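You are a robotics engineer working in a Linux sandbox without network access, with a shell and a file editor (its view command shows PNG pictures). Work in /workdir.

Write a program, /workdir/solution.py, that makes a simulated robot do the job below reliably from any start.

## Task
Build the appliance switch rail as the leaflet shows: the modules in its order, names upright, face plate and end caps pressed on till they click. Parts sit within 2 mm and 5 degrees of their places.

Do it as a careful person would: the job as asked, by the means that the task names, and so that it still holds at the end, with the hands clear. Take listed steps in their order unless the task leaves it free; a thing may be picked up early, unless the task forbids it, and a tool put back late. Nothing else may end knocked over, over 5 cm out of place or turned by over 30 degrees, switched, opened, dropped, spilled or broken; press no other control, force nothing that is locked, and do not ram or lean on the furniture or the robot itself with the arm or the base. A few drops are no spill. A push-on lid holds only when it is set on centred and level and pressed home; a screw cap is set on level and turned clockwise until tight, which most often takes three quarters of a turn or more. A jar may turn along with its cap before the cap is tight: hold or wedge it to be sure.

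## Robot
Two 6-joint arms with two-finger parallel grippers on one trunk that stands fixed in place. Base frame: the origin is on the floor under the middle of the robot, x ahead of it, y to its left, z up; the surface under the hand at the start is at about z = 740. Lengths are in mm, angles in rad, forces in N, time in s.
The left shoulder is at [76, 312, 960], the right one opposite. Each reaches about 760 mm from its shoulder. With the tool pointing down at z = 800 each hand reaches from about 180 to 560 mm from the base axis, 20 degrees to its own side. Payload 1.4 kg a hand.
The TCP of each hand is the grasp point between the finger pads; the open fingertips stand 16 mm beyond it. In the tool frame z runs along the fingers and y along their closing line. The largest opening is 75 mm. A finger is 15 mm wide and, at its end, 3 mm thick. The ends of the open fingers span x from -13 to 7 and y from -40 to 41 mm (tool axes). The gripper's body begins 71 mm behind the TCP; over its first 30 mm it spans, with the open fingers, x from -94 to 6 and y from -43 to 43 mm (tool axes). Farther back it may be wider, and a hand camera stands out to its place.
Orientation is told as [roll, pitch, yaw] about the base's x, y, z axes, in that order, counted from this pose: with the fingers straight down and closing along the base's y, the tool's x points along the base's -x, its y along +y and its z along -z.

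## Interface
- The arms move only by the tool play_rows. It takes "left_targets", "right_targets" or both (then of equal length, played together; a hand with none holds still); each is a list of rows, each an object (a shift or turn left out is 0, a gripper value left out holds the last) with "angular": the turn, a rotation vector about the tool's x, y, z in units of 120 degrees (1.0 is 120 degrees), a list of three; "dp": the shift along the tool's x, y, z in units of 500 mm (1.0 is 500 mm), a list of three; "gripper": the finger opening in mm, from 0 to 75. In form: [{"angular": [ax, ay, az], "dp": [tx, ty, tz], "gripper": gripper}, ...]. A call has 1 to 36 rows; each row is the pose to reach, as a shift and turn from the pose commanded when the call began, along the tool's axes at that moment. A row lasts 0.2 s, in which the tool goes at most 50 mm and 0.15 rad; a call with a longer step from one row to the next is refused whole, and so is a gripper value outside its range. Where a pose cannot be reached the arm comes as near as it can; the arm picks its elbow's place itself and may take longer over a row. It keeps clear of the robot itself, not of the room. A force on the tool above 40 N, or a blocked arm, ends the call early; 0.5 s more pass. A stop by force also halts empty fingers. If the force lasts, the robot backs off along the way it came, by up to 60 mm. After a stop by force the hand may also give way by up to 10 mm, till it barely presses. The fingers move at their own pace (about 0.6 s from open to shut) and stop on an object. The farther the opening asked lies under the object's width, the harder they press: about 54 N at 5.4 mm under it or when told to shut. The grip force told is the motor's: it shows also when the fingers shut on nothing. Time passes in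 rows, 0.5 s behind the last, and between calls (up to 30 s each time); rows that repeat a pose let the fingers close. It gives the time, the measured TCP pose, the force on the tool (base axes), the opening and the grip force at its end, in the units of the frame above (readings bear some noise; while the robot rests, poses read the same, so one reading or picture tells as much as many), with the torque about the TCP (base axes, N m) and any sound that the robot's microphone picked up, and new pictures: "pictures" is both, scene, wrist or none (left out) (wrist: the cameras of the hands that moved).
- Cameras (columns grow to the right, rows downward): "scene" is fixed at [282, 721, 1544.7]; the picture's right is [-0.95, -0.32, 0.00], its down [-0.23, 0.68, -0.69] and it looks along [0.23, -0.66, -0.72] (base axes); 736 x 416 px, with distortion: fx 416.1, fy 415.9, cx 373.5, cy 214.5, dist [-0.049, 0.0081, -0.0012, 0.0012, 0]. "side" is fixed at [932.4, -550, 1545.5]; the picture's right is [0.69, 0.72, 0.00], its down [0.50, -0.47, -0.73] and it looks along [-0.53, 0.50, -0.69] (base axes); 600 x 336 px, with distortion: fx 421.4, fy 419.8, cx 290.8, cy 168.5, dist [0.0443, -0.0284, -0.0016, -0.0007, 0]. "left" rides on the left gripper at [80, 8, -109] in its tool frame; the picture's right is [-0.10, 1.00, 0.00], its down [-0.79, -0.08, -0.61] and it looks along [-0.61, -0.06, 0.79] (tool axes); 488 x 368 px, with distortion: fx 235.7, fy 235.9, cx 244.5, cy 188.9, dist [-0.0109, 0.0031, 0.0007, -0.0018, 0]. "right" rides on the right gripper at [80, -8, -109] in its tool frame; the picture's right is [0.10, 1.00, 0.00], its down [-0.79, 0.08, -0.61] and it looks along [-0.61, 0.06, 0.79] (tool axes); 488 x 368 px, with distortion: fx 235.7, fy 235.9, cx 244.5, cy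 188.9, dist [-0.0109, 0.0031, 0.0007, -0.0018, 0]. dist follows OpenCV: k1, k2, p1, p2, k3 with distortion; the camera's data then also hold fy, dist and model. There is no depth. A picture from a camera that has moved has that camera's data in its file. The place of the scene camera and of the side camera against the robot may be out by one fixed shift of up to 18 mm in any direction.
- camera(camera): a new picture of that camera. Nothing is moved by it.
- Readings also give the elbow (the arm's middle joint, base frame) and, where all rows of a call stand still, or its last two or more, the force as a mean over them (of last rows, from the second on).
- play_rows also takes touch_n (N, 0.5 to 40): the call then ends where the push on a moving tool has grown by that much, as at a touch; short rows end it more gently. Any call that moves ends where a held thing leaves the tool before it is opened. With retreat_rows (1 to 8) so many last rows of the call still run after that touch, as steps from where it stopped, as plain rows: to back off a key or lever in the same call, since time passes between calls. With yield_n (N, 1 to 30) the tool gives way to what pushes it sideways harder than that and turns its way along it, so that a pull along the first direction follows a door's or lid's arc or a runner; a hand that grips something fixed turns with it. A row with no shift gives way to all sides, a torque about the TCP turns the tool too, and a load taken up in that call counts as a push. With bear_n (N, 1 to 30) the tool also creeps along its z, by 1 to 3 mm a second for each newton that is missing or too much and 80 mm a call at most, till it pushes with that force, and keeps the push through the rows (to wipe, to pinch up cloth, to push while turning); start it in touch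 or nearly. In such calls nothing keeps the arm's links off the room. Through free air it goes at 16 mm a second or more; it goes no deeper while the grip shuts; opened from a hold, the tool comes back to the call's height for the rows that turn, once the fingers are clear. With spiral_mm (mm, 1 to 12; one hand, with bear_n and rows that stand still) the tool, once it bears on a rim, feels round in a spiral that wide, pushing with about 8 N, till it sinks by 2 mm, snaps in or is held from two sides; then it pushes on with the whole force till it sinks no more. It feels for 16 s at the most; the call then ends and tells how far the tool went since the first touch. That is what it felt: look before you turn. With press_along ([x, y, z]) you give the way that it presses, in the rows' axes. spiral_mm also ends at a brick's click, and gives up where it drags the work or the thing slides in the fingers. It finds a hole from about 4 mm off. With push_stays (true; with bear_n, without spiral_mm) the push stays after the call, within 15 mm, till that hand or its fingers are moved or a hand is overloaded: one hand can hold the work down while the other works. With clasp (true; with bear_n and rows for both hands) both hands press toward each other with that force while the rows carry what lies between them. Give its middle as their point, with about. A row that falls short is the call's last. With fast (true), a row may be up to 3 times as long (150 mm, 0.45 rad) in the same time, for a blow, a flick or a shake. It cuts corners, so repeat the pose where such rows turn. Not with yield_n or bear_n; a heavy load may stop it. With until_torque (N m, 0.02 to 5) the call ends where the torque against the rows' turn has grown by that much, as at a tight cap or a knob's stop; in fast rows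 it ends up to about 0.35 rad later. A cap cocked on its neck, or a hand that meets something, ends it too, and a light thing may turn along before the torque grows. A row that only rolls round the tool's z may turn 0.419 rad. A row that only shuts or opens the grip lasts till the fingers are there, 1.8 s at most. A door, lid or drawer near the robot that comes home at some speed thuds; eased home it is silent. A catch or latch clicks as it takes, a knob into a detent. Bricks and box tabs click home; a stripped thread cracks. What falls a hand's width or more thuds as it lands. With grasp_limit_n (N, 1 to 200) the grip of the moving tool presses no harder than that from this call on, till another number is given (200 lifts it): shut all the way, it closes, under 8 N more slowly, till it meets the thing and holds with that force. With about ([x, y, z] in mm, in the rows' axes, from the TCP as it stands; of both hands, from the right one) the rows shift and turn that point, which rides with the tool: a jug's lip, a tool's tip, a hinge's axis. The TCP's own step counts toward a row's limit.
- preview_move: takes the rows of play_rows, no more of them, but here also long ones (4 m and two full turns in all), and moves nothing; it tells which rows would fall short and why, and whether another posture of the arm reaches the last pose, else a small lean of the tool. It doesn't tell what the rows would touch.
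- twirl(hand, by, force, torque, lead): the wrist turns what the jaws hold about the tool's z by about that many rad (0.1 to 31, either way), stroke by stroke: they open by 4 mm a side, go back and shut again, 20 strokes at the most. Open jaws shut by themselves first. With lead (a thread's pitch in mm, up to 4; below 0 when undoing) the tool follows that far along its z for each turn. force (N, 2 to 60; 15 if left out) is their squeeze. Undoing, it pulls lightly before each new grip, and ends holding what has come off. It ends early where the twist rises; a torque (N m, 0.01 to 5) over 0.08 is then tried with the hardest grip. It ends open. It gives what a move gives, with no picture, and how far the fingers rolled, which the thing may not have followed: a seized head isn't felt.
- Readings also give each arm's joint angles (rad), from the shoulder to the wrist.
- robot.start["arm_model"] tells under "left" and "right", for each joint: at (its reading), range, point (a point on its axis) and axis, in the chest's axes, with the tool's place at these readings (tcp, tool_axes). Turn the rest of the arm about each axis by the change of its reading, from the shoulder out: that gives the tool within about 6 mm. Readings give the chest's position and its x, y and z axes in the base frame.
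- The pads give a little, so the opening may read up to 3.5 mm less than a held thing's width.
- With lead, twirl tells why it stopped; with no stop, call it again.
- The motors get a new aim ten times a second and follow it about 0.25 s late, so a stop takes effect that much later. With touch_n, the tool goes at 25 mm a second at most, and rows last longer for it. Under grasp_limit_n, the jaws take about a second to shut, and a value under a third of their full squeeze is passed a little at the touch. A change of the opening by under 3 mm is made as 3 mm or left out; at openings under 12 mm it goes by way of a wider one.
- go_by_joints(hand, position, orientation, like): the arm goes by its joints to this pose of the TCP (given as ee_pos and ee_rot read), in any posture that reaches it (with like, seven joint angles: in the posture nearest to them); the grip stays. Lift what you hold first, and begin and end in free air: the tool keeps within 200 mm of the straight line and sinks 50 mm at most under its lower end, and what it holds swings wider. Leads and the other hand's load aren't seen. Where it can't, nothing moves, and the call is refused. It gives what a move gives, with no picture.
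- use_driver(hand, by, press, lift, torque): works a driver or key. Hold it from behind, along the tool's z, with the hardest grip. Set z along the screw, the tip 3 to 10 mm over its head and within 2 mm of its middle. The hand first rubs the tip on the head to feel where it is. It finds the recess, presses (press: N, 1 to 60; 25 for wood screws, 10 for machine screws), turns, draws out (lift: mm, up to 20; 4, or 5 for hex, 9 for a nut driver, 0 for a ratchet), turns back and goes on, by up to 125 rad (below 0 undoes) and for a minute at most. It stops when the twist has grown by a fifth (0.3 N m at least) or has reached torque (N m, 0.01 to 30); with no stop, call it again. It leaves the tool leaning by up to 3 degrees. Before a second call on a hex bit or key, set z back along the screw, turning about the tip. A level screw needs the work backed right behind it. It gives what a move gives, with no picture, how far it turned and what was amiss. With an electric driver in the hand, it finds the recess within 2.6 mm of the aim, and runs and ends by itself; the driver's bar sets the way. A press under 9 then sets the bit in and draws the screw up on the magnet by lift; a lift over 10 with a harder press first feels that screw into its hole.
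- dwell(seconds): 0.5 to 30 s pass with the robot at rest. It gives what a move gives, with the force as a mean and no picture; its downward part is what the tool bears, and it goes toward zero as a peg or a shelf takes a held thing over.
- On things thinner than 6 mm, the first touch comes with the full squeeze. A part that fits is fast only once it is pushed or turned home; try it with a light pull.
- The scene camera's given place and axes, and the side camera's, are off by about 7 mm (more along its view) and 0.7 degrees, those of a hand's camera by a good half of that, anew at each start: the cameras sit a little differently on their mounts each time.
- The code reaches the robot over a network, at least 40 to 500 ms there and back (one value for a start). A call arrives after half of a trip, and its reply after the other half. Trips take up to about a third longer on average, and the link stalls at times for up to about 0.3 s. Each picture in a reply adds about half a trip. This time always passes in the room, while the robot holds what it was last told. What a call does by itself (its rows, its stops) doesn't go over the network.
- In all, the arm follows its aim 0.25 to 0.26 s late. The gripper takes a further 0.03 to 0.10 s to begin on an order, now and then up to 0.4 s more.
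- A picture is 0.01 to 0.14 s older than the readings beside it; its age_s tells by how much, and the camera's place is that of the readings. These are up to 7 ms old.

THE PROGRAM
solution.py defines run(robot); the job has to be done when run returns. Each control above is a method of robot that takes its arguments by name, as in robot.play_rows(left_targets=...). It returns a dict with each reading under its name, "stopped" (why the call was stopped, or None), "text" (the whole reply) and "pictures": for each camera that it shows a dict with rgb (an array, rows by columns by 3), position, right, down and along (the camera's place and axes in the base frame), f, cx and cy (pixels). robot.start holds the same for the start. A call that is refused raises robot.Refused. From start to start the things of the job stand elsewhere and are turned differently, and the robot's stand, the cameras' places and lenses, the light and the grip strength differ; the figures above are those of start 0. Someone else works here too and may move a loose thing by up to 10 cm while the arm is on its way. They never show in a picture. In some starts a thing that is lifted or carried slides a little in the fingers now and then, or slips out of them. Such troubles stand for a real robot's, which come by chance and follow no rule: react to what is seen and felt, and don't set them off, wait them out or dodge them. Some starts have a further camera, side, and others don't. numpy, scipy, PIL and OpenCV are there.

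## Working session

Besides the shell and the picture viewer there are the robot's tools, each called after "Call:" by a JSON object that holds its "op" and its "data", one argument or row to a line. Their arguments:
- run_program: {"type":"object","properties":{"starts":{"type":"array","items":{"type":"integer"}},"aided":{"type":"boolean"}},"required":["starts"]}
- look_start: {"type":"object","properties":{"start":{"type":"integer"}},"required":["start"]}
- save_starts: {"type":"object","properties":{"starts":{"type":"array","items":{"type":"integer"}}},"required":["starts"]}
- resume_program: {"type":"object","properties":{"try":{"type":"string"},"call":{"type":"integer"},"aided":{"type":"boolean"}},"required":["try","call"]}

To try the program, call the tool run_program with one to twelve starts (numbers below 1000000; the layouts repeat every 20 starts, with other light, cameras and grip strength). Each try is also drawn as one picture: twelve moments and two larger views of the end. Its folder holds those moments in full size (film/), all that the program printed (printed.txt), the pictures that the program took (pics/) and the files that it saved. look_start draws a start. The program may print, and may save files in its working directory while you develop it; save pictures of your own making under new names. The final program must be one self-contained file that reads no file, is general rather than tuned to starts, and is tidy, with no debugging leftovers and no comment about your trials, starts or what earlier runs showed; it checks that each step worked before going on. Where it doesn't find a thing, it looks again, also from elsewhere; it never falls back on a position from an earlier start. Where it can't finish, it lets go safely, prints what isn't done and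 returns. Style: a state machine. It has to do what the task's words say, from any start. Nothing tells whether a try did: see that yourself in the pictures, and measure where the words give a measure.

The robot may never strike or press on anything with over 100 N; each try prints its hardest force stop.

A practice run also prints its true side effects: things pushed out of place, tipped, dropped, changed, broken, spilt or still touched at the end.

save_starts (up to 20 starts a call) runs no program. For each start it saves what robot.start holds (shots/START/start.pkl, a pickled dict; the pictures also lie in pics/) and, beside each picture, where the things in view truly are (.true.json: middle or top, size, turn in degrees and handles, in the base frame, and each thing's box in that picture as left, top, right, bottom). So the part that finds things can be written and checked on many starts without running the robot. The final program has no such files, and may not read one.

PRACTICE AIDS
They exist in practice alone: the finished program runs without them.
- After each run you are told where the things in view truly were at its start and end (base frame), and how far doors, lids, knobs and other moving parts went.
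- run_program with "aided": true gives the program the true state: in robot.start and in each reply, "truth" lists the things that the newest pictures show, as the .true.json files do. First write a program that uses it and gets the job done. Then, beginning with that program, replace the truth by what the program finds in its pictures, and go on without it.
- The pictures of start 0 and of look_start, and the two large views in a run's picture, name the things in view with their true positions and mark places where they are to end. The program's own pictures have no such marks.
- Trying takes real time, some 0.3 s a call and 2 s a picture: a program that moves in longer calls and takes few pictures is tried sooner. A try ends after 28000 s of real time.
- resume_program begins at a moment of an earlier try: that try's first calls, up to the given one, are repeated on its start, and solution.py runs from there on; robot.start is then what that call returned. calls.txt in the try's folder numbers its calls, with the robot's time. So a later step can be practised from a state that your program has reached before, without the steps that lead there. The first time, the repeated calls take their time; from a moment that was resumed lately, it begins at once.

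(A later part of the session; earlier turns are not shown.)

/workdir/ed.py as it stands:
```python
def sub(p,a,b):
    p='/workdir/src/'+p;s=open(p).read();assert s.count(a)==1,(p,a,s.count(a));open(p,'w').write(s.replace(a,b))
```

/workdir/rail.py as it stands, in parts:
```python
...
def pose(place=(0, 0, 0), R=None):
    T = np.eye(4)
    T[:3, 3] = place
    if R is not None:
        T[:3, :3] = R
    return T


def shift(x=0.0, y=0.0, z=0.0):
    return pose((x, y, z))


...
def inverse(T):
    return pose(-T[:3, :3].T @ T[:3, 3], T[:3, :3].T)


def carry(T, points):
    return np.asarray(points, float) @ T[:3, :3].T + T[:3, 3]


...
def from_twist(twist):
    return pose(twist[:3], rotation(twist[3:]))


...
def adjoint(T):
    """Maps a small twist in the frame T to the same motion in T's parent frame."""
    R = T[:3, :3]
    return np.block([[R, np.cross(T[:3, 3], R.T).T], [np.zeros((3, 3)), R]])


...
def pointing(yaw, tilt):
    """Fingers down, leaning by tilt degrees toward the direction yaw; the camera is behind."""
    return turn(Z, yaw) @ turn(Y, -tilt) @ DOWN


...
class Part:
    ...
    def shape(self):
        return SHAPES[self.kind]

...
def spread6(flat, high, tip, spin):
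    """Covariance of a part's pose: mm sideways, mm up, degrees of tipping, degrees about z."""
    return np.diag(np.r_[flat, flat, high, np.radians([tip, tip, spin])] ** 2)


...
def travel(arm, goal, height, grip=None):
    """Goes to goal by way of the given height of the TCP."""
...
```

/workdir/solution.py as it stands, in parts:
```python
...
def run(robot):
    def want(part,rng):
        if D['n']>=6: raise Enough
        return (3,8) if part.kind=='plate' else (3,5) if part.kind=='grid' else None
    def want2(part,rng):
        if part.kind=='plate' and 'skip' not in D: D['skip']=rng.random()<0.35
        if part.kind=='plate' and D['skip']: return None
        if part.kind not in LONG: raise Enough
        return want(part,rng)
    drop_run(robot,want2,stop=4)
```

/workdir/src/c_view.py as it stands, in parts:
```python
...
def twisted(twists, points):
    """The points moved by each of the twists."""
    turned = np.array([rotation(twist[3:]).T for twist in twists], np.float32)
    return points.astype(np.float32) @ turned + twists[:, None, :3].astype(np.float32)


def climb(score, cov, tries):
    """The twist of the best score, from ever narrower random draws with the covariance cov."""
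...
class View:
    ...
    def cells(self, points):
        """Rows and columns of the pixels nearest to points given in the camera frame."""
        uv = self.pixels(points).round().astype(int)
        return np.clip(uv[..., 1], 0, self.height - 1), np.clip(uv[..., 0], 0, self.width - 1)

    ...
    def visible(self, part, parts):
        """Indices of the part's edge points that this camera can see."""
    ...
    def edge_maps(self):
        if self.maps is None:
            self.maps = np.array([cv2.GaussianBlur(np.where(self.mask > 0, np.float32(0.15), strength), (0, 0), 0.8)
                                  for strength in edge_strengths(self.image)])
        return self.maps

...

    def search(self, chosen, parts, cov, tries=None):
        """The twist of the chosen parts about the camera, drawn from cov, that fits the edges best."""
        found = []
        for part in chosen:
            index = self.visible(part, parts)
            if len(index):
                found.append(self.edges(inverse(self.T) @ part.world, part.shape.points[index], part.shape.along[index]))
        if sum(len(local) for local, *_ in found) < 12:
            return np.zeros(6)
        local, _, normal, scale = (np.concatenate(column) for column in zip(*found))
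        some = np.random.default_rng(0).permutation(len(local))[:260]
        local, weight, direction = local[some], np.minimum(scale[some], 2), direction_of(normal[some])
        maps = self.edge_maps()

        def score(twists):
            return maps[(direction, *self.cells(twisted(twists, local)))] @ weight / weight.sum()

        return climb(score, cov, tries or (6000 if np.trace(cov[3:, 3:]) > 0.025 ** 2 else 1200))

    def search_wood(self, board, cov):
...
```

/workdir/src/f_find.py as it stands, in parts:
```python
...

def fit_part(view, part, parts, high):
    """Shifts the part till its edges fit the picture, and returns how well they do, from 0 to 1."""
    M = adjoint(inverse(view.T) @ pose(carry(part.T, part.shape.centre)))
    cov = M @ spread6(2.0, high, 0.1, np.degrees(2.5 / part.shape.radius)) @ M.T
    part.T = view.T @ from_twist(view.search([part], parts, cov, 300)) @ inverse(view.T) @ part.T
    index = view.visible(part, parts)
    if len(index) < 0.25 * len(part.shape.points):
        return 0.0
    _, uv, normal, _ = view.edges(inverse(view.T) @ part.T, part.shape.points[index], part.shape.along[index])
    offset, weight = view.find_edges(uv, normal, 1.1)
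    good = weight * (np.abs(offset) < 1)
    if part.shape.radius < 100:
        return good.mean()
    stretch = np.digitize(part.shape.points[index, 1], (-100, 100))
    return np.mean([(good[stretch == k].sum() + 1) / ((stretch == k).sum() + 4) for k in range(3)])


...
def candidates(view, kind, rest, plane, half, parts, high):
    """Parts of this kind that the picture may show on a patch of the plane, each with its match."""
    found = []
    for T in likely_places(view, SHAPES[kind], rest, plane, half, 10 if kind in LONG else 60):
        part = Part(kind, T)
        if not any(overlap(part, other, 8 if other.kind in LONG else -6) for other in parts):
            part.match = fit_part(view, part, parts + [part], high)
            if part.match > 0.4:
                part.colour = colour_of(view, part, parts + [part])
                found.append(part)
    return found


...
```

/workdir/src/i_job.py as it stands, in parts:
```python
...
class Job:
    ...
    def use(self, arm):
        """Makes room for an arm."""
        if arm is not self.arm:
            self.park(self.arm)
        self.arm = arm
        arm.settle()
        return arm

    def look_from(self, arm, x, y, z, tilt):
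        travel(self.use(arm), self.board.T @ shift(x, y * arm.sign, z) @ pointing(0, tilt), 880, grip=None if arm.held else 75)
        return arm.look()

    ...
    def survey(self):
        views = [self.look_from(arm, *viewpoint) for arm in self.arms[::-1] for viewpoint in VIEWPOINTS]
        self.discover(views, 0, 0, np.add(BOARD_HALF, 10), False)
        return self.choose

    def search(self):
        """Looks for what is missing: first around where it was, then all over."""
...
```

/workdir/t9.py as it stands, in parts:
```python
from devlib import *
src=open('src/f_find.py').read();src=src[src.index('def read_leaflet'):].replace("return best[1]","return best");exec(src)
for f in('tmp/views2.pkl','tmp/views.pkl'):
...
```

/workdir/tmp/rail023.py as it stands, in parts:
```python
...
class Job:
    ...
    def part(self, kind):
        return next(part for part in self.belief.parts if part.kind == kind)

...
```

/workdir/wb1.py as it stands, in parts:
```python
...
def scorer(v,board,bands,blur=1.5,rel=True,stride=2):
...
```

View /workdir/tmp/f.jpg

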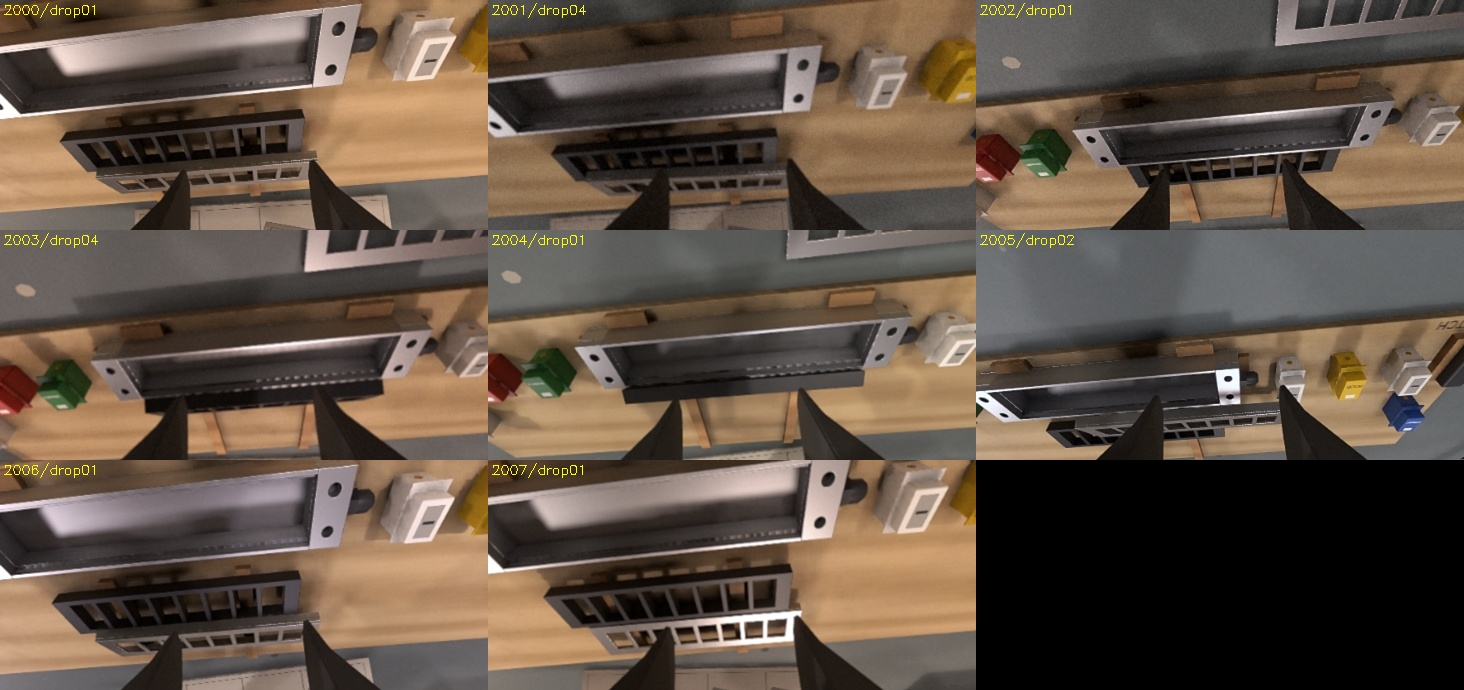

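```bash
cd /workdir; cp -r src src_v1; python3 - <<'E'
from ed import sub
sub('c_view.py','''    def search(self, chosen, parts, cov, tries=None):
        """The twist of the chosen parts about the camera, drawn from cov, that fits the edges best."""
        found = []''','''    def scorer(self, chosen, parts, frame):
        """A function that tells how well the chosen parts fit the edges after each of some twists in a frame."""
        found = []''')
sub('c_view.py','''            return np.zeros(6)
        local, _, normal, scale''','''            return lambda twists: np.zeros(len(twists))
        local, _, normal, scale''')
sub('c_view.py','''        maps = self.edge_maps()

        def score(twists):
            return maps[(direction, *self.cells(twisted(twists, local)))] @ weight / weight.sum()

        return climb(score, cov, tries or (6000 if np.trace(cov[3:, 3:]) > 0.025 ** 2 else 1200))
''','''        maps, M = self.edge_maps(), inverse(self.T) @ frame
        to_camera, pivot = adjoint(pose(R=M[:3, :3])), M[:3, 3].astype(np.float32)

        def score(twists):
            return maps[(direction, *self.cells(twisted(twists @ to_camera.T, local - pivot) + pivot))] @ weight / weight.sum()

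        return score

    def search(self, chosen, parts, cov, tries=None):
        """The twist of the chosen parts about the camera, drawn from cov, that fits the edges best."""
        return climb(self.scorer(chosen, parts, self.T), cov, tries or (6000 if np.trace(cov[3:, 3:]) > 0.025 ** 2 else 1200))
''')
sub('f_find.py','''def fit_part(view, part, parts, high):
    """Shifts the part till its edges fit the picture, and returns how well they do, from 0 to 1."""
    M = adjoint(inverse(view.T) @ pose(carry(part.T, part.shape.centre)))
    cov = M @ spread6(2.0, high, 0.1, np.degrees(2.5 / part.shape.radius)) @ M.T
    part.T = view.T @ from_twist(view.search([part], parts, cov, 300)) @ inverse(view.T) @ part.T
    index = view.visible(part, parts)
''','''def fit_part(views, part, parts, cov, tries):
    """Moves the part about its middle, as far as cov allows, till its edges fit the pictures."""
    middle = part.T @ pose(part.shape.centre)
    scores = [view.scorer([part], parts, middle) for view in views]
    twist = climb(lambda twists: np.mean([score(twists) for score in scores], axis=0), cov, tries)
    part.T = middle @ from_twist(twist) @ pose(-part.shape.centre)


def match_of(view, part, parts):
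    """How well the part's edges fit the picture, from 0 to 1."""
    index = view.visible(part, parts)
''')
sub('f_find.py','''            part.match = fit_part(view, part, parts + [part], high)
''','''            fit_part([view], part, parts + [part], spread6(2.0, high, 0.1, np.degrees(2.5 / part.shape.radius)), 300)
            part.match = match_of(view, part, parts + [part])
''')
sub('i_job.py','''    def look_from(self, arm, x, y, z, tilt):
        travel(self.use(arm), self.board.T @ shift(x, y * arm.sign, z) @ pointing(0, tilt), 880, grip=None if arm.held else 75)
''','''    def look_from(self, arm, x, y, z, tilt, yaw=0):
        goal = self.board.T @ shift(x, y * arm.sign, z) @ pointing(yaw * arm.sign, tilt)
        travel(self.use(arm), goal, 880, grip=None if arm.held else 75)
''')
sub('i_job.py','''                    return self.choose
        for viewpoint, arm in product(MORE''','''                    return self.choose
            views = [self.look_from(arm, np.clip(x + 30, -200, 20), np.clip(y * arm.sign + 70, 40, 400), 150, 0, -90) for arm in self.arms]
        for viewpoint, arm in product(MORE''')
E
./build.sh; sed -i 's/drop_run(robot,want2,stop=4)/drop_run(robot,want2,stop=6)/; s/return (3,8) if part.kind==.plate. else (3,5)/return (5,9) if part.kind=="plate" else (5,6)/' solution.py; cat solution.py | tail -10
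```

```text
def run(robot):
    def want(part,rng):
        if D['n']>=6: raise Enough
        return (5,9) if part.kind=="plate" else (5,6) if part.kind=='grid' else None
    def want2(part,rng):
        if part.kind=='plate' and 'skip' not in D: D['skip']=rng.random()<0.35
        if part.kind=='plate' and D['skip']: return None
        if part.kind not in LONG: raise Enough
        return want(part,rng)
    drop_run(robot,want2,stop=6)
```

Call:
{"op": "run_program", "data": {
  "starts": [2000,2002,2003,2004,2005,2006,2008,2009],
  "aided": true
}}

```text
start 2000: the program ran to its end; ended at 79 s after 41 calls; force stops 0; side effects: none; picture: runs/042_start2000/film.png
truly, at the start (base frame, mm): module grid middle [571.0, 45.0, 768.0], turned -90.0 degrees; red hob module middle [493.0, -225.0, 774.0], turned -90.0 degrees; white fuse module middle [493.0, 250.0, 774.0], turned -90.0 degrees; blue fridge module middle [568.0, 415.0, 774.0], turned -90.0 degrees; white fuse module middle [493.0, 380.0, 774.0], turned -90.0 degrees; yellow hood module middle [493.0, 315.0, 774.0], turned -90.0 degrees; white fuse module middle [568.0, -325.0, 774.0], turned -90.0 degrees; green washer module middle [493.0, -160.0, 774.0], turned -90.0 degrees; white fuse module middle [493.0, -290.0, 774.0], turned -90.0 degrees; face plate middle [656.0, 45.0, 767.0], turned -90.0 degrees; end cap middle [493.0, 445.0, 766.0], turned -90.0 degrees; end cap middle [493.0, -355.0, 766.0], turned -90.0 degrees; aluminium trough middle [484.0, 56.0, 769.0], turned -90.0 degrees; switch kit board middle [568.0, 45.0, 751.0], turned -90.0 degrees
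truly, at the end (base frame, mm): module grid middle [571.0, 45.0, 768.0], turned -90.0 degrees; red hob module middle [493.0, -225.0, 774.0], turned -90.0 degrees; white fuse module middle [493.0, 250.0, 774.0], turned -90.0 degrees; blue fridge module middle [568.0, 415.0, 774.0], turned -90.0 degrees; white fuse module middle [493.0, 380.0, 774.0], turned -90.0 degrees; yellow hood module middle [493.0, 315.0, 774.0], turned -90.0 degrees; white fuse module middle [568.0, -325.0, 774.0], turned -90.0 degrees; green washer module middle [493.0, -160.0, 774.0], turned -90.0 degrees; white fuse module middle [493.0, -290.0, 774.0], turned -90.0 degrees; face plate middle [578.0, 100.0, 776.0], turned -89.0 degrees; end cap middle [493.0, 445.0, 766.0], turned -90.0 degrees; end cap middle [493.0, -355.0, 766.0], turned -90.0 degrees; aluminium trough middle [484.0, 55.0, 769.0], turned -90.0 degrees; switch kit board middle [568.0, 45.0, 751.0], turned -90.0 degrees; switch rail leaflet middle [826.0, 117.0, 873.0], turned -91.0 degrees
truly, parts that move: laser bracket slides from 0 (shut) to 160 (open) mm: -0 at the start, -0 to -0 on the way, -0 at the end
Setback: dropped on purpose

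start 2002: the program ran to its end; ended at 139 s after 72 calls; force stops 0; side effects: none; picture: runs/042_start2002/film.png
truly, at the start (base frame, mm): module grid middle [571.0, 45.0, 768.0], turned -90.0 degrees; red hob module middle [493.0, -225.0, 774.0], turned -90.0 degrees; white fuse module middle [493.0, 250.0, 774.0], turned -90.0 degrees; blue fridge module middle [568.0, 415.0, 774.0], turned -90.0 degrees; white fuse module middle [493.0, 380.0, 774.0], turned -90.0 degrees; yellow hood module middle [493.0, 315.0, 774.0], turned -90.0 degrees; white fuse module middle [568.0, -325.0, 774.0], turned -90.0 degrees; green washer module middle [493.0, -160.0, 774.0], turned -90.0 degrees; white fuse module middle [493.0, -290.0, 774.0], turned -90.0 degrees; face plate middle [656.0, 45.0, 767.0], turned -90.0 degrees; end cap middle [493.0, 445.0, 766.0], turned -90.0 degrees; end cap middle [493.0, -355.0, 766.0], turned -90.0 degrees
truly, at the end (base frame, mm): module grid middle [483.0, 45.0, 794.0], turned -89.0 degrees; red hob module middle [493.0, -225.0, 774.0], turned -90.0 degrees; white fuse module middle [493.0, 250.0, 774.0], turned -90.0 degrees; blue fridge module middle [568.0, 415.0, 774.0], turned -90.0 degrees; white fuse module middle [493.0, 380.0, 774.0], turned -90.0 degrees; yellow hood module middle [493.0, 315.0, 774.0], turned -90.0 degrees; white fuse module middle [568.0, -325.0, 774.0], turned -90.0 degrees; green washer module middle [493.0, -160.0, 774.0], turned -90.0 degrees; white fuse module middle [493.0, -290.0, 774.0], turned -90.0 degrees; face plate middle [388.0, 213.0, 747.0], turned -90.0 degrees; end cap middle [493.0, 445.0, 766.0], turned -90.0 degrees; end cap middle [493.0,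 -355.0, 766.0], turned -90.0 degrees; aluminium trough middle [484.0, 56.0, 769.0], turned -90.0 degrees; switch kit board middle [568.0, 45.0, 751.0], turned -90.0 degrees; switch rail leaflet middle [856.0, 84.0, 873.0], turned -91.0 degrees
truly, parts that move: laser bracket slides from 0 (shut) to 160 (open) mm: -0 at the start, -0 to -0 on the way, -0 at the end
Setback: dropped on purpose
Setback: dropped on purpose
Setback: the grid isn't where it was

start 2003: the program crashed; ended at 135 s after 76 calls; force stops 0; side effects: rail grid is still touched; picture: runs/042_start2003/film.png
truly, at the start (base frame, mm): module grid middle [571.0, 45.0, 768.0], turned -90.0 degrees; red hob module middle [493.0, -225.0, 774.0], turned -90.0 degrees; white fuse module middle [493.0, 250.0, 774.0], turned -90.0 degrees; blue fridge module middle [568.0, 415.0, 774.0], turned -90.0 degrees; white fuse module middle [493.0, 380.0, 774.0], turned -90.0 degrees; yellow hood module middle [493.0, 315.0, 774.0], turned -90.0 degrees; white fuse module middle [568.0, -325.0, 774.0], turned -90.0 degrees; green washer module middle [493.0, -160.0, 774.0], turned -90.0 degrees; white fuse module middle [493.0, -290.0, 774.0], turned -90.0 degrees; face plate middle [656.0, 45.0, 767.0], turned -90.0 degrees; end cap middle [493.0, 445.0, 766.0], turned -90.0 degrees; end cap middle [493.0, -355.0, 766.0], turned -90.0 degrees; aluminium trough middle [484.0, 56.0, 769.0], turned -90.0 degrees; switch kit board middle [568.0, 45.0, 751.0], turned -90.0 degrees
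truly, at the end (base frame, mm): module grid middle [474.0, 43.0, 794.0], turned -90.0 degrees; red hob module middle [493.0, -225.0, 774.0], turned -90.0 degrees; white fuse module middle [493.0, 250.0, 774.0], turned -90.0 degrees; blue fridge module middle [568.0, 415.0, 774.0], turned -90.0 degrees; white fuse module middle [493.0, 380.0, 774.0], turned -90.0 degrees; yellow hood module middle [493.0, 315.0, 774.0], turned -90.0 degrees; white fuse module middle [568.0, -325.0, 774.0], turned -90.0 degrees; green washer module middle [493.0, -160.0, 774.0], turned -90.0 degrees; white fuse module middle [493.0, -290.0, 774.0], turned -90.0 degrees; face plate middle [388.0, 214.0, 747.0], turned -91.0 degrees; end cap middle [493.0, 445.0, 766.0], turned -90.0 degrees; end cap middle [493.0, -355.0, 766.0], turned -90.0 degrees; aluminium trough middle [484.0, 55.0, 769.0], turned -90.0 degrees; switch kit board middle [568.0, 45.0, 751.0], turned -90.0 degrees; switch rail leaflet middle [845.0, 82.0, 873.0], turned -95.0 degrees
truly, parts that move: laser bracket slides from 0 (shut) to 160 (open) mm: -0 at the start, -0 to -0 on the way, -0 at the end
Setback: dropped on purpose
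Setback: the grid isn't where it was
Setback: dropped on purpose
Setback: dropped on purpose
Traceback (most recent call last):
  File "solution.py", line 12, in run
    drop_run(robot,want2,stop=6)
    ~~~~~~~~^^^^^^^^^^^^^^^^^^^^
  File "/workdir/droplib.py", line 47, in drop_run
    try:dev_run(robot,ck)
        ~~~~~~~^^^^^^^^^^
  File "/workdir/devlib.py", line 115, in dev_run
    job.run()
    ~~~~~~~^^
  File "/workdir/devlib.py", line 160, in jobrun
    def jobrun(s):EV['job']=s;_run(s)
                              ~~~~^^^
  File "/workdir/rail.py", line 1487, in run
    state = state()
  File "/workdir/devlib.py", line 103, in g
    r=f(s)
  File "/workdir/rail.py", line 1698, in fit
    FIT[step.kind](arm, lambda: self.seat(step), np.sign(step.y))
    ~~~~~~~~~~~~~~^^^^^^^^^^^^^^^^^^^^^^^^^^^^^^^^^^^^^^^^^^^^^^^
  File "/workdir/rail.py", line 1372, in fit_grid
    bring(arm, at((4, 5), 30, 0, 0))
    ~~~~~^^^^^^^^^^^^^^^^^^^^^^^^^^^
  File "/workdir/droplib.py", line 27, in bring
    return _bring(arm,T)
  File "/workdir/rail.py", line 1306, in bring
    travel(arm, T @ inverse(part.T), CARRY_Z + arm.tool[2, 3] - part.world[2, 3])
    ~~~~~~^^^^^^^^^^^^^^^^^^^^^^^^^^^^^^^^^^^^^^^^^^^^^^^^^^^^^^^^^^^^^^^^^^^^^^^
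  File "/workdir/rail.py", line 1253, in travel
    arm.move(*waypoints, arm.eased(goal), grip=grip)
    ~~~~~~~~^^^^^^^^^^^^^^^^^^^^^^^^^^^^^^^^^^^^^^^^
  File "/workdir/rail.py", line 896, in move
    self.follow(poses, grip=grip)
    ~~~~~~~~~~~^^^^^^^^^^^^^^^^^^
  File "/workdir/droplib.py", line 13, in cut
    k=int(D['rng'].integers(lo,min(hi,len(poses)-1)+1));w=arm.opening+D['rng'].choice([4,6,10])
          ~~~~~~~~~~~~~~~~~^^^^^^^^^^^^^^^^^^^^^^^^^^^
  File "numpy/random/_generator.pyx", line 677, in numpy.random._generator.Generator.integers
  File "numpy/random/_bounded_integers.pyx", line 1334, in numpy.random._bounded_integers._rand_int64
ValueError: low >= high

start 2004: the program crashed; ended at 106 s after 63 calls; force stops 0; side effects: rail grid is still touched; picture: runs/042_start2004/film.png
truly, at the start (base frame, mm): module grid middle [571.0, 45.0, 768.0], turned -90.0 degrees; red hob module middle [493.0, -225.0, 774.0], turned -90.0 degrees; white fuse module middle [493.0, 250.0, 774.0], turned -90.0 degrees; blue fridge module middle [568.0, 415.0, 774.0], turned -90.0 degrees; white fuse module middle [493.0, 380.0, 774.0], turned -90.0 degrees; yellow hood module middle [493.0, 315.0, 774.0], turned -90.0 degrees; white fuse module middle [568.0, -325.0, 774.0], turned -90.0 degrees; green washer module middle [493.0, -160.0, 774.0], turned -90.0 degrees; white fuse module middle [493.0, -290.0, 774.0], turned -90.0 degrees; face plate middle [656.0, 45.0, 767.0], turned -90.0 degrees; end cap middle [493.0, 445.0, 766.0], turned -90.0 degrees; end cap middle [493.0, -355.0, 766.0], turned -90.0 degrees; aluminium trough middle [484.0, 56.0, 769.0], turned -90.0 degrees; switch kit board middle [568.0, 45.0, 751.0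], turned -90.0 degrees
truly, at the end (base frame, mm): module grid middle [483.0, 41.0, 795.0], turned -88.0 degrees; red hob module middle [493.0, -225.0, 774.0], turned -90.0 degrees; white fuse module middle [493.0, 250.0, 774.0], turned -90.0 degrees; blue fridge module middle [568.0, 415.0, 774.0], turned -90.0 degrees; white fuse module middle [493.0, 380.0, 774.0], turned -90.0 degrees; yellow hood module middle [493.0, 315.0, 774.0], turned -90.0 degrees; white fuse module middle [568.0, -325.0, 774.0], turned -90.0 degrees; green washer module middle [493.0, -160.0, 774.0], turned -90.0 degrees; white fuse module middle [493.0, -290.0, 774.0], turned -90.0 degrees; face plate middle [387.0, 213.0, 747.0], turned -90.0 degrees; end cap middle [493.0, 445.0, 766.0], turned -90.0 degrees; end cap middle [493.0, -355.0, 766.0], turned -90.0 degrees; aluminium trough middle [484.0, 55.0, 769.0], turned -90.0 degrees; switch kit board middle [568.0, 45.0, 751.0], turned -90.0 degrees; switch rail leaflet middle [841.0, 28.0, 873.0], turned -84.0 degrees
truly, parts that move: laser bracket slides from 0 (shut) to 160 (open) mm: -0 at the start, -0 to -0 on the way, -0 at the end
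Setback: dropped on purpose
Setback: dropped on purpose
Traceback (most recent call last):
  File "solution.py", line 12, in run
    drop_run(robot,want2,stop=6)
    ~~~~~~~~^^^^^^^^^^^^^^^^^^^^
  File "/workdir/droplib.py", line 47, in drop_run
    try:dev_run(robot,ck)
        ~~~~~~~^^^^^^^^^^
  File "/workdir/devlib.py", line 115, in dev_run
    job.run()
    ~~~~~~~^^
  File "/workdir/devlib.py", line 160, in jobrun
    def jobrun(s):EV['job']=s;_run(s)
                              ~~~~^^^
  File "/workdir/rail.py", line 1487, in run
    state = state()
  File "/workdir/devlib.py", line 103, in g
    r=f(s)
  File "/workdir/rail.py", line 1698, in fit
    FIT[step.kind](arm, lambda: self.seat(step), np.sign(step.y))
    ~~~~~~~~~~~~~~^^^^^^^^^^^^^^^^^^^^^^^^^^^^^^^^^^^^^^^^^^^^^^^
  File "/workdir/rail.py", line 1372, in fit_grid
    bring(arm, at((4, 5), 30, 0, 0))
    ~~~~~^^^^^^^^^^^^^^^^^^^^^^^^^^^
  File "/workdir/droplib.py", line 27, in bring
    return _bring(arm,T)
  File "/workdir/rail.py", line 1306, in bring
    travel(arm, T @ inverse(part.T), CARRY_Z + arm.tool[2, 3] - part.world[2, 3])
    ~~~~~~^^^^^^^^^^^^^^^^^^^^^^^^^^^^^^^^^^^^^^^^^^^^^^^^^^^^^^^^^^^^^^^^^^^^^^^
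  File "/workdir/rail.py", line 1253, in travel
    arm.move(*waypoints, arm.eased(goal), grip=grip)
    ~~~~~~~~^^^^^^^^^^^^^^^^^^^^^^^^^^^^^^^^^^^^^^^^
  File "/workdir/rail.py", line 896, in move
    self.follow(poses, grip=grip)
    ~~~~~~~~~~~^^^^^^^^^^^^^^^^^^
  File "/workdir/droplib.py", line 13, in cut
    k=int(D['rng'].integers(lo,min(hi,len(poses)-1)+1));w=arm.opening+D['rng'].choice([4,6,10])
          ~~~~~~~~~~~~~~~~~^^^^^^^^^^^^^^^^^^^^^^^^^^^
  File "numpy/random/_generator.pyx", line 677, in numpy.random._generator.Generator.integers
  File "numpy/random/_bounded_integers.pyx", line 1334, in numpy.random._bounded_integers._rand_int64
ValueError: low >= high

start 2005: the program ran to its end; ended at 80 s after 43 calls; force stops 0; side effects: none; picture: runs/042_start2005/film.png
truly, at the start (base frame, mm): module grid middle [571.0, 45.0, 768.0], turned -90.0 degrees; red hob module middle [493.0, -225.0, 774.0], turned -90.0 degrees; white fuse module middle [493.0, 250.0, 774.0], turned -90.0 degrees; blue fridge module middle [568.0, 415.0, 774.0], turned -90.0 degrees; white fuse module middle [493.0, 380.0, 774.0], turned -90.0 degrees; yellow hood module middle [493.0, 315.0, 774.0], turned -90.0 degrees; white fuse module middle [568.0, -325.0, 774.0], turned -90.0 degrees; green washer module middle [493.0, -160.0, 774.0], turned -90.0 degrees; white fuse module middle [493.0, -290.0, 774.0], turned -90.0 degrees; face plate middle [656.0, 45.0, 767.0], turned -90.0 degrees; end cap middle [493.0, 445.0, 766.0], turned -90.0 degrees; end cap middle [493.0, -355.0, 766.0], turned -90.0 degrees; aluminium trough middle [484.0, 56.0, 769.0], turned -90.0 degrees; switch kit board middle [568.0, 45.0, 751.0], turned -90.0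 degrees
truly, at the end (base frame, mm): module grid middle [571.0, 45.0, 768.0], turned -90.0 degrees; red hob module middle [493.0, -225.0, 774.0], turned -90.0 degrees; white fuse module middle [493.0, 250.0, 774.0], turned -90.0 degrees; blue fridge module middle [568.0, 415.0, 774.0], turned -90.0 degrees; white fuse module middle [493.0, 380.0, 774.0], turned -90.0 degrees; yellow hood module middle [493.0, 315.0, 774.0], turned -90.0 degrees; white fuse module middle [568.0, -325.0, 774.0], turned -90.0 degrees; green washer module middle [493.0, -160.0, 774.0], turned -90.0 degrees; white fuse module middle [493.0, -290.0, 774.0], turned -90.0 degrees; face plate middle [627.0, 63.0, 767.0], turned -91.0 degrees; end cap middle [493.0, 445.0, 766.0], turned -90.0 degrees; end cap middle [493.0, -355.0, 766.0], turned -90.0 degrees; switch kit board middle [568.0, 45.0, 751.0], turned -90.0 degrees; aluminium trough middle [484.0, 56.0, 769.0], turned -90.0 degrees; switch rail leaflet middle [859.0, 27.0, 873.0], turned -91.0 degrees
truly, parts that move: laser bracket slides from 0 (shut) to 160 (open) mm: -0 at the start, -0 to -0 on the way, -0 at the end
Setback: dropped on purpose

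start 2006: the program ran to its end; ended at 78 s after 44 calls; force stops 0; side effects: none; picture: runs/042_start2006/film.png
truly, at the start (base frame, mm): module grid middle [571.0, 45.0, 768.0], turned -90.0 degrees; red hob module middle [493.0, -225.0, 774.0], turned -90.0 degrees; white fuse module middle [493.0, 250.0, 774.0], turned -90.0 degrees; blue fridge module middle [568.0, 415.0, 774.0], turned -90.0 degrees; white fuse module middle [493.0, 380.0, 774.0], turned -90.0 degrees; yellow hood module middle [493.0, 315.0, 774.0], turned -90.0 degrees; white fuse module middle [568.0, -325.0, 774.0], turned -90.0 degrees; green washer module middle [493.0, -160.0, 774.0], turned -90.0 degrees; white fuse module middle [493.0, -290.0, 774.0], turned -90.0 degrees; face plate middle [656.0, 45.0, 767.0], turned -90.0 degrees; end cap middle [493.0, 445.0, 766.0], turned -90.0 degrees; end cap middle [493.0, -355.0, 766.0], turned -90.0 degrees; aluminium trough middle [484.0, 56.0, 769.0], turned -90.0 degrees; switch kit board middle [568.0, 45.0, 751.0], turned -90.0 degrees
truly, at the end (base frame, mm): module grid middle [570.0, 45.0, 768.0], turned -90.0 degrees; red hob module middle [493.0, -225.0, 774.0], turned -90.0 degrees; white fuse module middle [493.0, 250.0, 774.0], turned -90.0 degrees; blue fridge module middle [568.0, 415.0, 774.0], turned -90.0 degrees; white fuse module middle [493.0, 380.0, 774.0], turned -90.0 degrees; yellow hood module middle [493.0, 315.0, 774.0], turned -90.0 degrees; white fuse module middle [568.0, -325.0, 774.0], turned -90.0 degrees; green washer module middle [493.0, -160.0, 774.0], turned -90.0 degrees; white fuse module middle [493.0, -290.0, 774.0], turned -90.0 degrees; face plate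 middle [591.0, 86.0, 775.0], turned -90.0 degrees; end cap middle [493.0, 445.0, 766.0], turned -90.0 degrees; end cap middle [493.0, -355.0, 766.0], turned -90.0 degrees; aluminium trough middle [484.0, 55.0, 769.0], turned -90.0 degrees; switch kit board middle [568.0, 45.0, 751.0], turned -90.0 degrees; switch rail leaflet middle [849.0, 103.0, 873.0], turned -84.0 degrees
truly, parts that move: laser bracket slides from 0 (shut) to 160 (open) mm: -0 at the start, -0 to -0 on the way, -0 at the end
Setback: dropped on purpose

start 2008: the program ran to its end; ended at 85 s after 40 calls; force stops 0; side effects: none; picture: runs/042_start2008/film.png
truly, at the start (base frame, mm): module grid middle [571.0, 45.0, 768.0], turned -90.0 degrees; red hob module middle [493.0, -225.0, 774.0], turned -90.0 degrees; white fuse module middle [493.0, 250.0, 774.0], turned -90.0 degrees; blue fridge module middle [568.0, 415.0, 774.0], turned -90.0 degrees; white fuse module middle [493.0, 380.0, 774.0], turned -90.0 degrees; yellow hood module middle [493.0, 315.0, 774.0], turned -90.0 degrees; white fuse module middle [568.0, -325.0, 774.0], turned -90.0 degrees; green washer module middle [493.0, -160.0, 774.0], turned -90.0 degrees; white fuse module middle [493.0, -290.0, 774.0], turned -90.0 degrees; face plate middle [656.0, 45.0, 767.0], turned -90.0 degrees; end cap middle [493.0, 445.0, 766.0], turned -90.0 degrees; end cap middle [493.0, -355.0, 766.0], turned -90.0 degrees; aluminium trough middle [484.0, 56.0, 769.0], turned -90.0 degrees; switch kit board middle [568.0, 45.0, 751.0], turned -90.0 degrees
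truly, at the end (base frame, mm): module grid middle [578.0, 44.0, 768.0], turned -96.0 degrees; red hob module middle [493.0, -225.0, 774.0], turned -90.0 degrees; white fuse module middle [492.0, 251.0, 774.0], turned -91.0 degrees; blue fridge module middle [568.0, 415.0, 774.0], turned -90.0 degrees; white fuse module middle [493.0, 380.0, 774.0], turned -90.0 degrees; yellow hood module middle [493.0, 315.0, 774.0], turned -90.0 degrees; white fuse module middle [568.0, -325.0, 774.0], turned -90.0 degrees; green washer module middle [493.0, -160.0, 774.0], turned -90.0 degrees; white fuse module middle [493.0, -290.0, 774.0], turned -90.0 degrees; face plate middle [547.0, 131.0, 774.0], turned -95.0 degrees; end cap middle [493.0, 445.0, 766.0], turned -90.0 degrees; end cap middle [493.0, -355.0, 766.0], turned -90.0 degrees; aluminium trough middle [484.0, 55.0, 769.0], turned -90.0 degrees; switch kit board middle [568.0, 45.0, 751.0], turned -90.0 degrees; switch rail leaflet middle [864.0, 147.0, 873.0], turned -93.0 degrees
truly, parts that move: laser bracket slides from 0 (shut) to 160 (open) mm: -0 at the start, -0 to -0 on the way, -0 at the end
Setback: dropped on purpose

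start 2009: the program ran to its end; ended at 89 s after 42 calls; force stops 0; side effects: none; picture: runs/042_start2009/film.png
truly, at the start (base frame, mm): module grid middle [571.0, 45.0, 768.0], turned -90.0 degrees; red hob module middle [493.0, -225.0, 774.0], turned -90.0 degrees; white fuse module middle [493.0, 250.0, 774.0], turned -90.0 degrees; blue fridge module middle [568.0, 415.0, 774.0], turned -90.0 degrees; white fuse module middle [493.0, 380.0, 774.0], turned -90.0 degrees; yellow hood module middle [493.0, 315.0, 774.0], turned -90.0 degrees; white fuse module middle [568.0, -325.0, 774.0], turned -90.0 degrees; green washer module middle [493.0, -160.0, 774.0], turned -90.0 degrees; white fuse module middle [493.0, -290.0, 774.0], turned -90.0 degrees; face plate middle [656.0, 45.0, 767.0], turned -90.0 degrees; end cap middle [493.0, 445.0, 766.0], turned -90.0 degrees; end cap middle [493.0, -355.0, 766.0], turned -90.0 degrees; aluminium trough middle [484.0, 56.0, 769.0], turned -90.0 degrees; switch kit board middle [568.0, 45.0, 751.0], turned -90.0 degrees
truly, at the end (base frame, mm): module grid middle [571.0, 45.0, 768.0], turned -90.0 degrees; red hob module middle [493.0, -225.0, 774.0], turned -90.0 degrees; white fuse module middle [493.0, 250.0, 774.0], turned -90.0 degrees; blue fridge module middle [568.0, 415.0, 774.0], turned -90.0 degrees; white fuse module middle [493.0, 380.0, 774.0], turned -90.0 degrees; yellow hood module middle [493.0, 315.0, 774.0], turned -90.0 degrees; white fuse module middle [568.0, -325.0, 774.0], turned -90.0 degrees; green washer module middle [493.0, -160.0, 774.0], turned -90.0 degrees; white fuse module middle [493.0, -290.0, 774.0], turned -90.0 degrees; face plate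 middle [500.0, 138.0, 789.0], turned -90.0 degrees; end cap middle [493.0, 445.0, 766.0], turned -90.0 degrees; end cap middle [493.0, -355.0, 766.0], turned -90.0 degrees; aluminium trough middle [484.0, 56.0, 769.0], turned -90.0 degrees; switch kit board middle [568.0, 45.0, 751.0], turned -90.0 degrees; switch rail leaflet middle [863.0, 72.0, 873.0], turned -89.0 degrees
truly, parts that move: laser bracket slides from 0 (shut) to 160 (open) mm: -0 at the start, -0 to -0 on the way, -0 at the end
Setback: dropped on purpose
```

```bash
cd /workdir && ls && wc -l src/*.py final_v1.py && diff -rq src src_v1; cat solution.py | head -30
```

```text
__pycache__
a1.py
a2.py
a3.py
build.sh
c1.py
c2.py
c3.py
c4.py
ck1.py
ck2.py
ck3.py
ck4.py
dev.py
dev_solution.py
devlib.py
droplib.py
dv.py
ed.py
f1.py
f2.py
final_v1.py
g1.py
g2.py
g3.py
g4.py
g5.py
id1.py
id2.py
kin.py
lf1.py
lf10.py
lf11.py
lf2.py
lf3.py
lf4.py
lf5.py
lf6.py
lf7.py
lf8.py
lf9.py
lg.sh
mc1.py
mkev.py
mklf.py
mksv.py
mont.py
ms1.py
mv1.py
pics
r1.py
rail.py
refil.py
rep.py
rfall.sh
rot.py
runs
shots
sl.py
snd.sh
so.py
solution.py
src
src_v1
start0
summ.py
surv.py
sv1.py
sv2.py
sv3.py
sv4.py
sv5.py
sv6.py
sv7.py
t1.py
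t10.py
t11.py
t12.py
t13.py
t2.py
t3.py
t4.py
t5.py
t6.py
t7.py
t8.py
t9.py
tk1.py
tk2.py
tk3.py
tmp
trk.py
v
wb0.py
wb1.py
wb2.py
wb3.py
wb4.py
wm.py
    96 src/a_geom.py
   155 src/b_kit.py
   267 src/c_view.py
   183 src/d_belief.py
   244 src/e_arm.py
   193 src/f_find.py
    97 src/g_plan.py
   200 src/h_hand.py
   347 src/i_job.py
  1771 final_v1.py
  3553 total
Files src/c_view.py and src_v1/c_view.py differ
Files src/f_find.py and src_v1/f_find.py differ
Files src/i_job.py and src_v1/i_job.py differ
import sys;sys.path.insert(0,'/workdir')
from droplib import *
def run(robot):
    def want(part,rng):
        if D['n']>=6: raise Enough
        return (5,9) if part.kind=="plate" else (5,6) if part.kind=='grid' else None
    def want2(part,rng):
        if part.kind=='plate' and 'skip' not in D: D['skip']=rng.random()<0.35
        if part.kind=='plate' and D['skip']: return None
        if part.kind not in LONG: raise Enough
        return want(part,rng)
    drop_run(robot,want2,stop=6)
```

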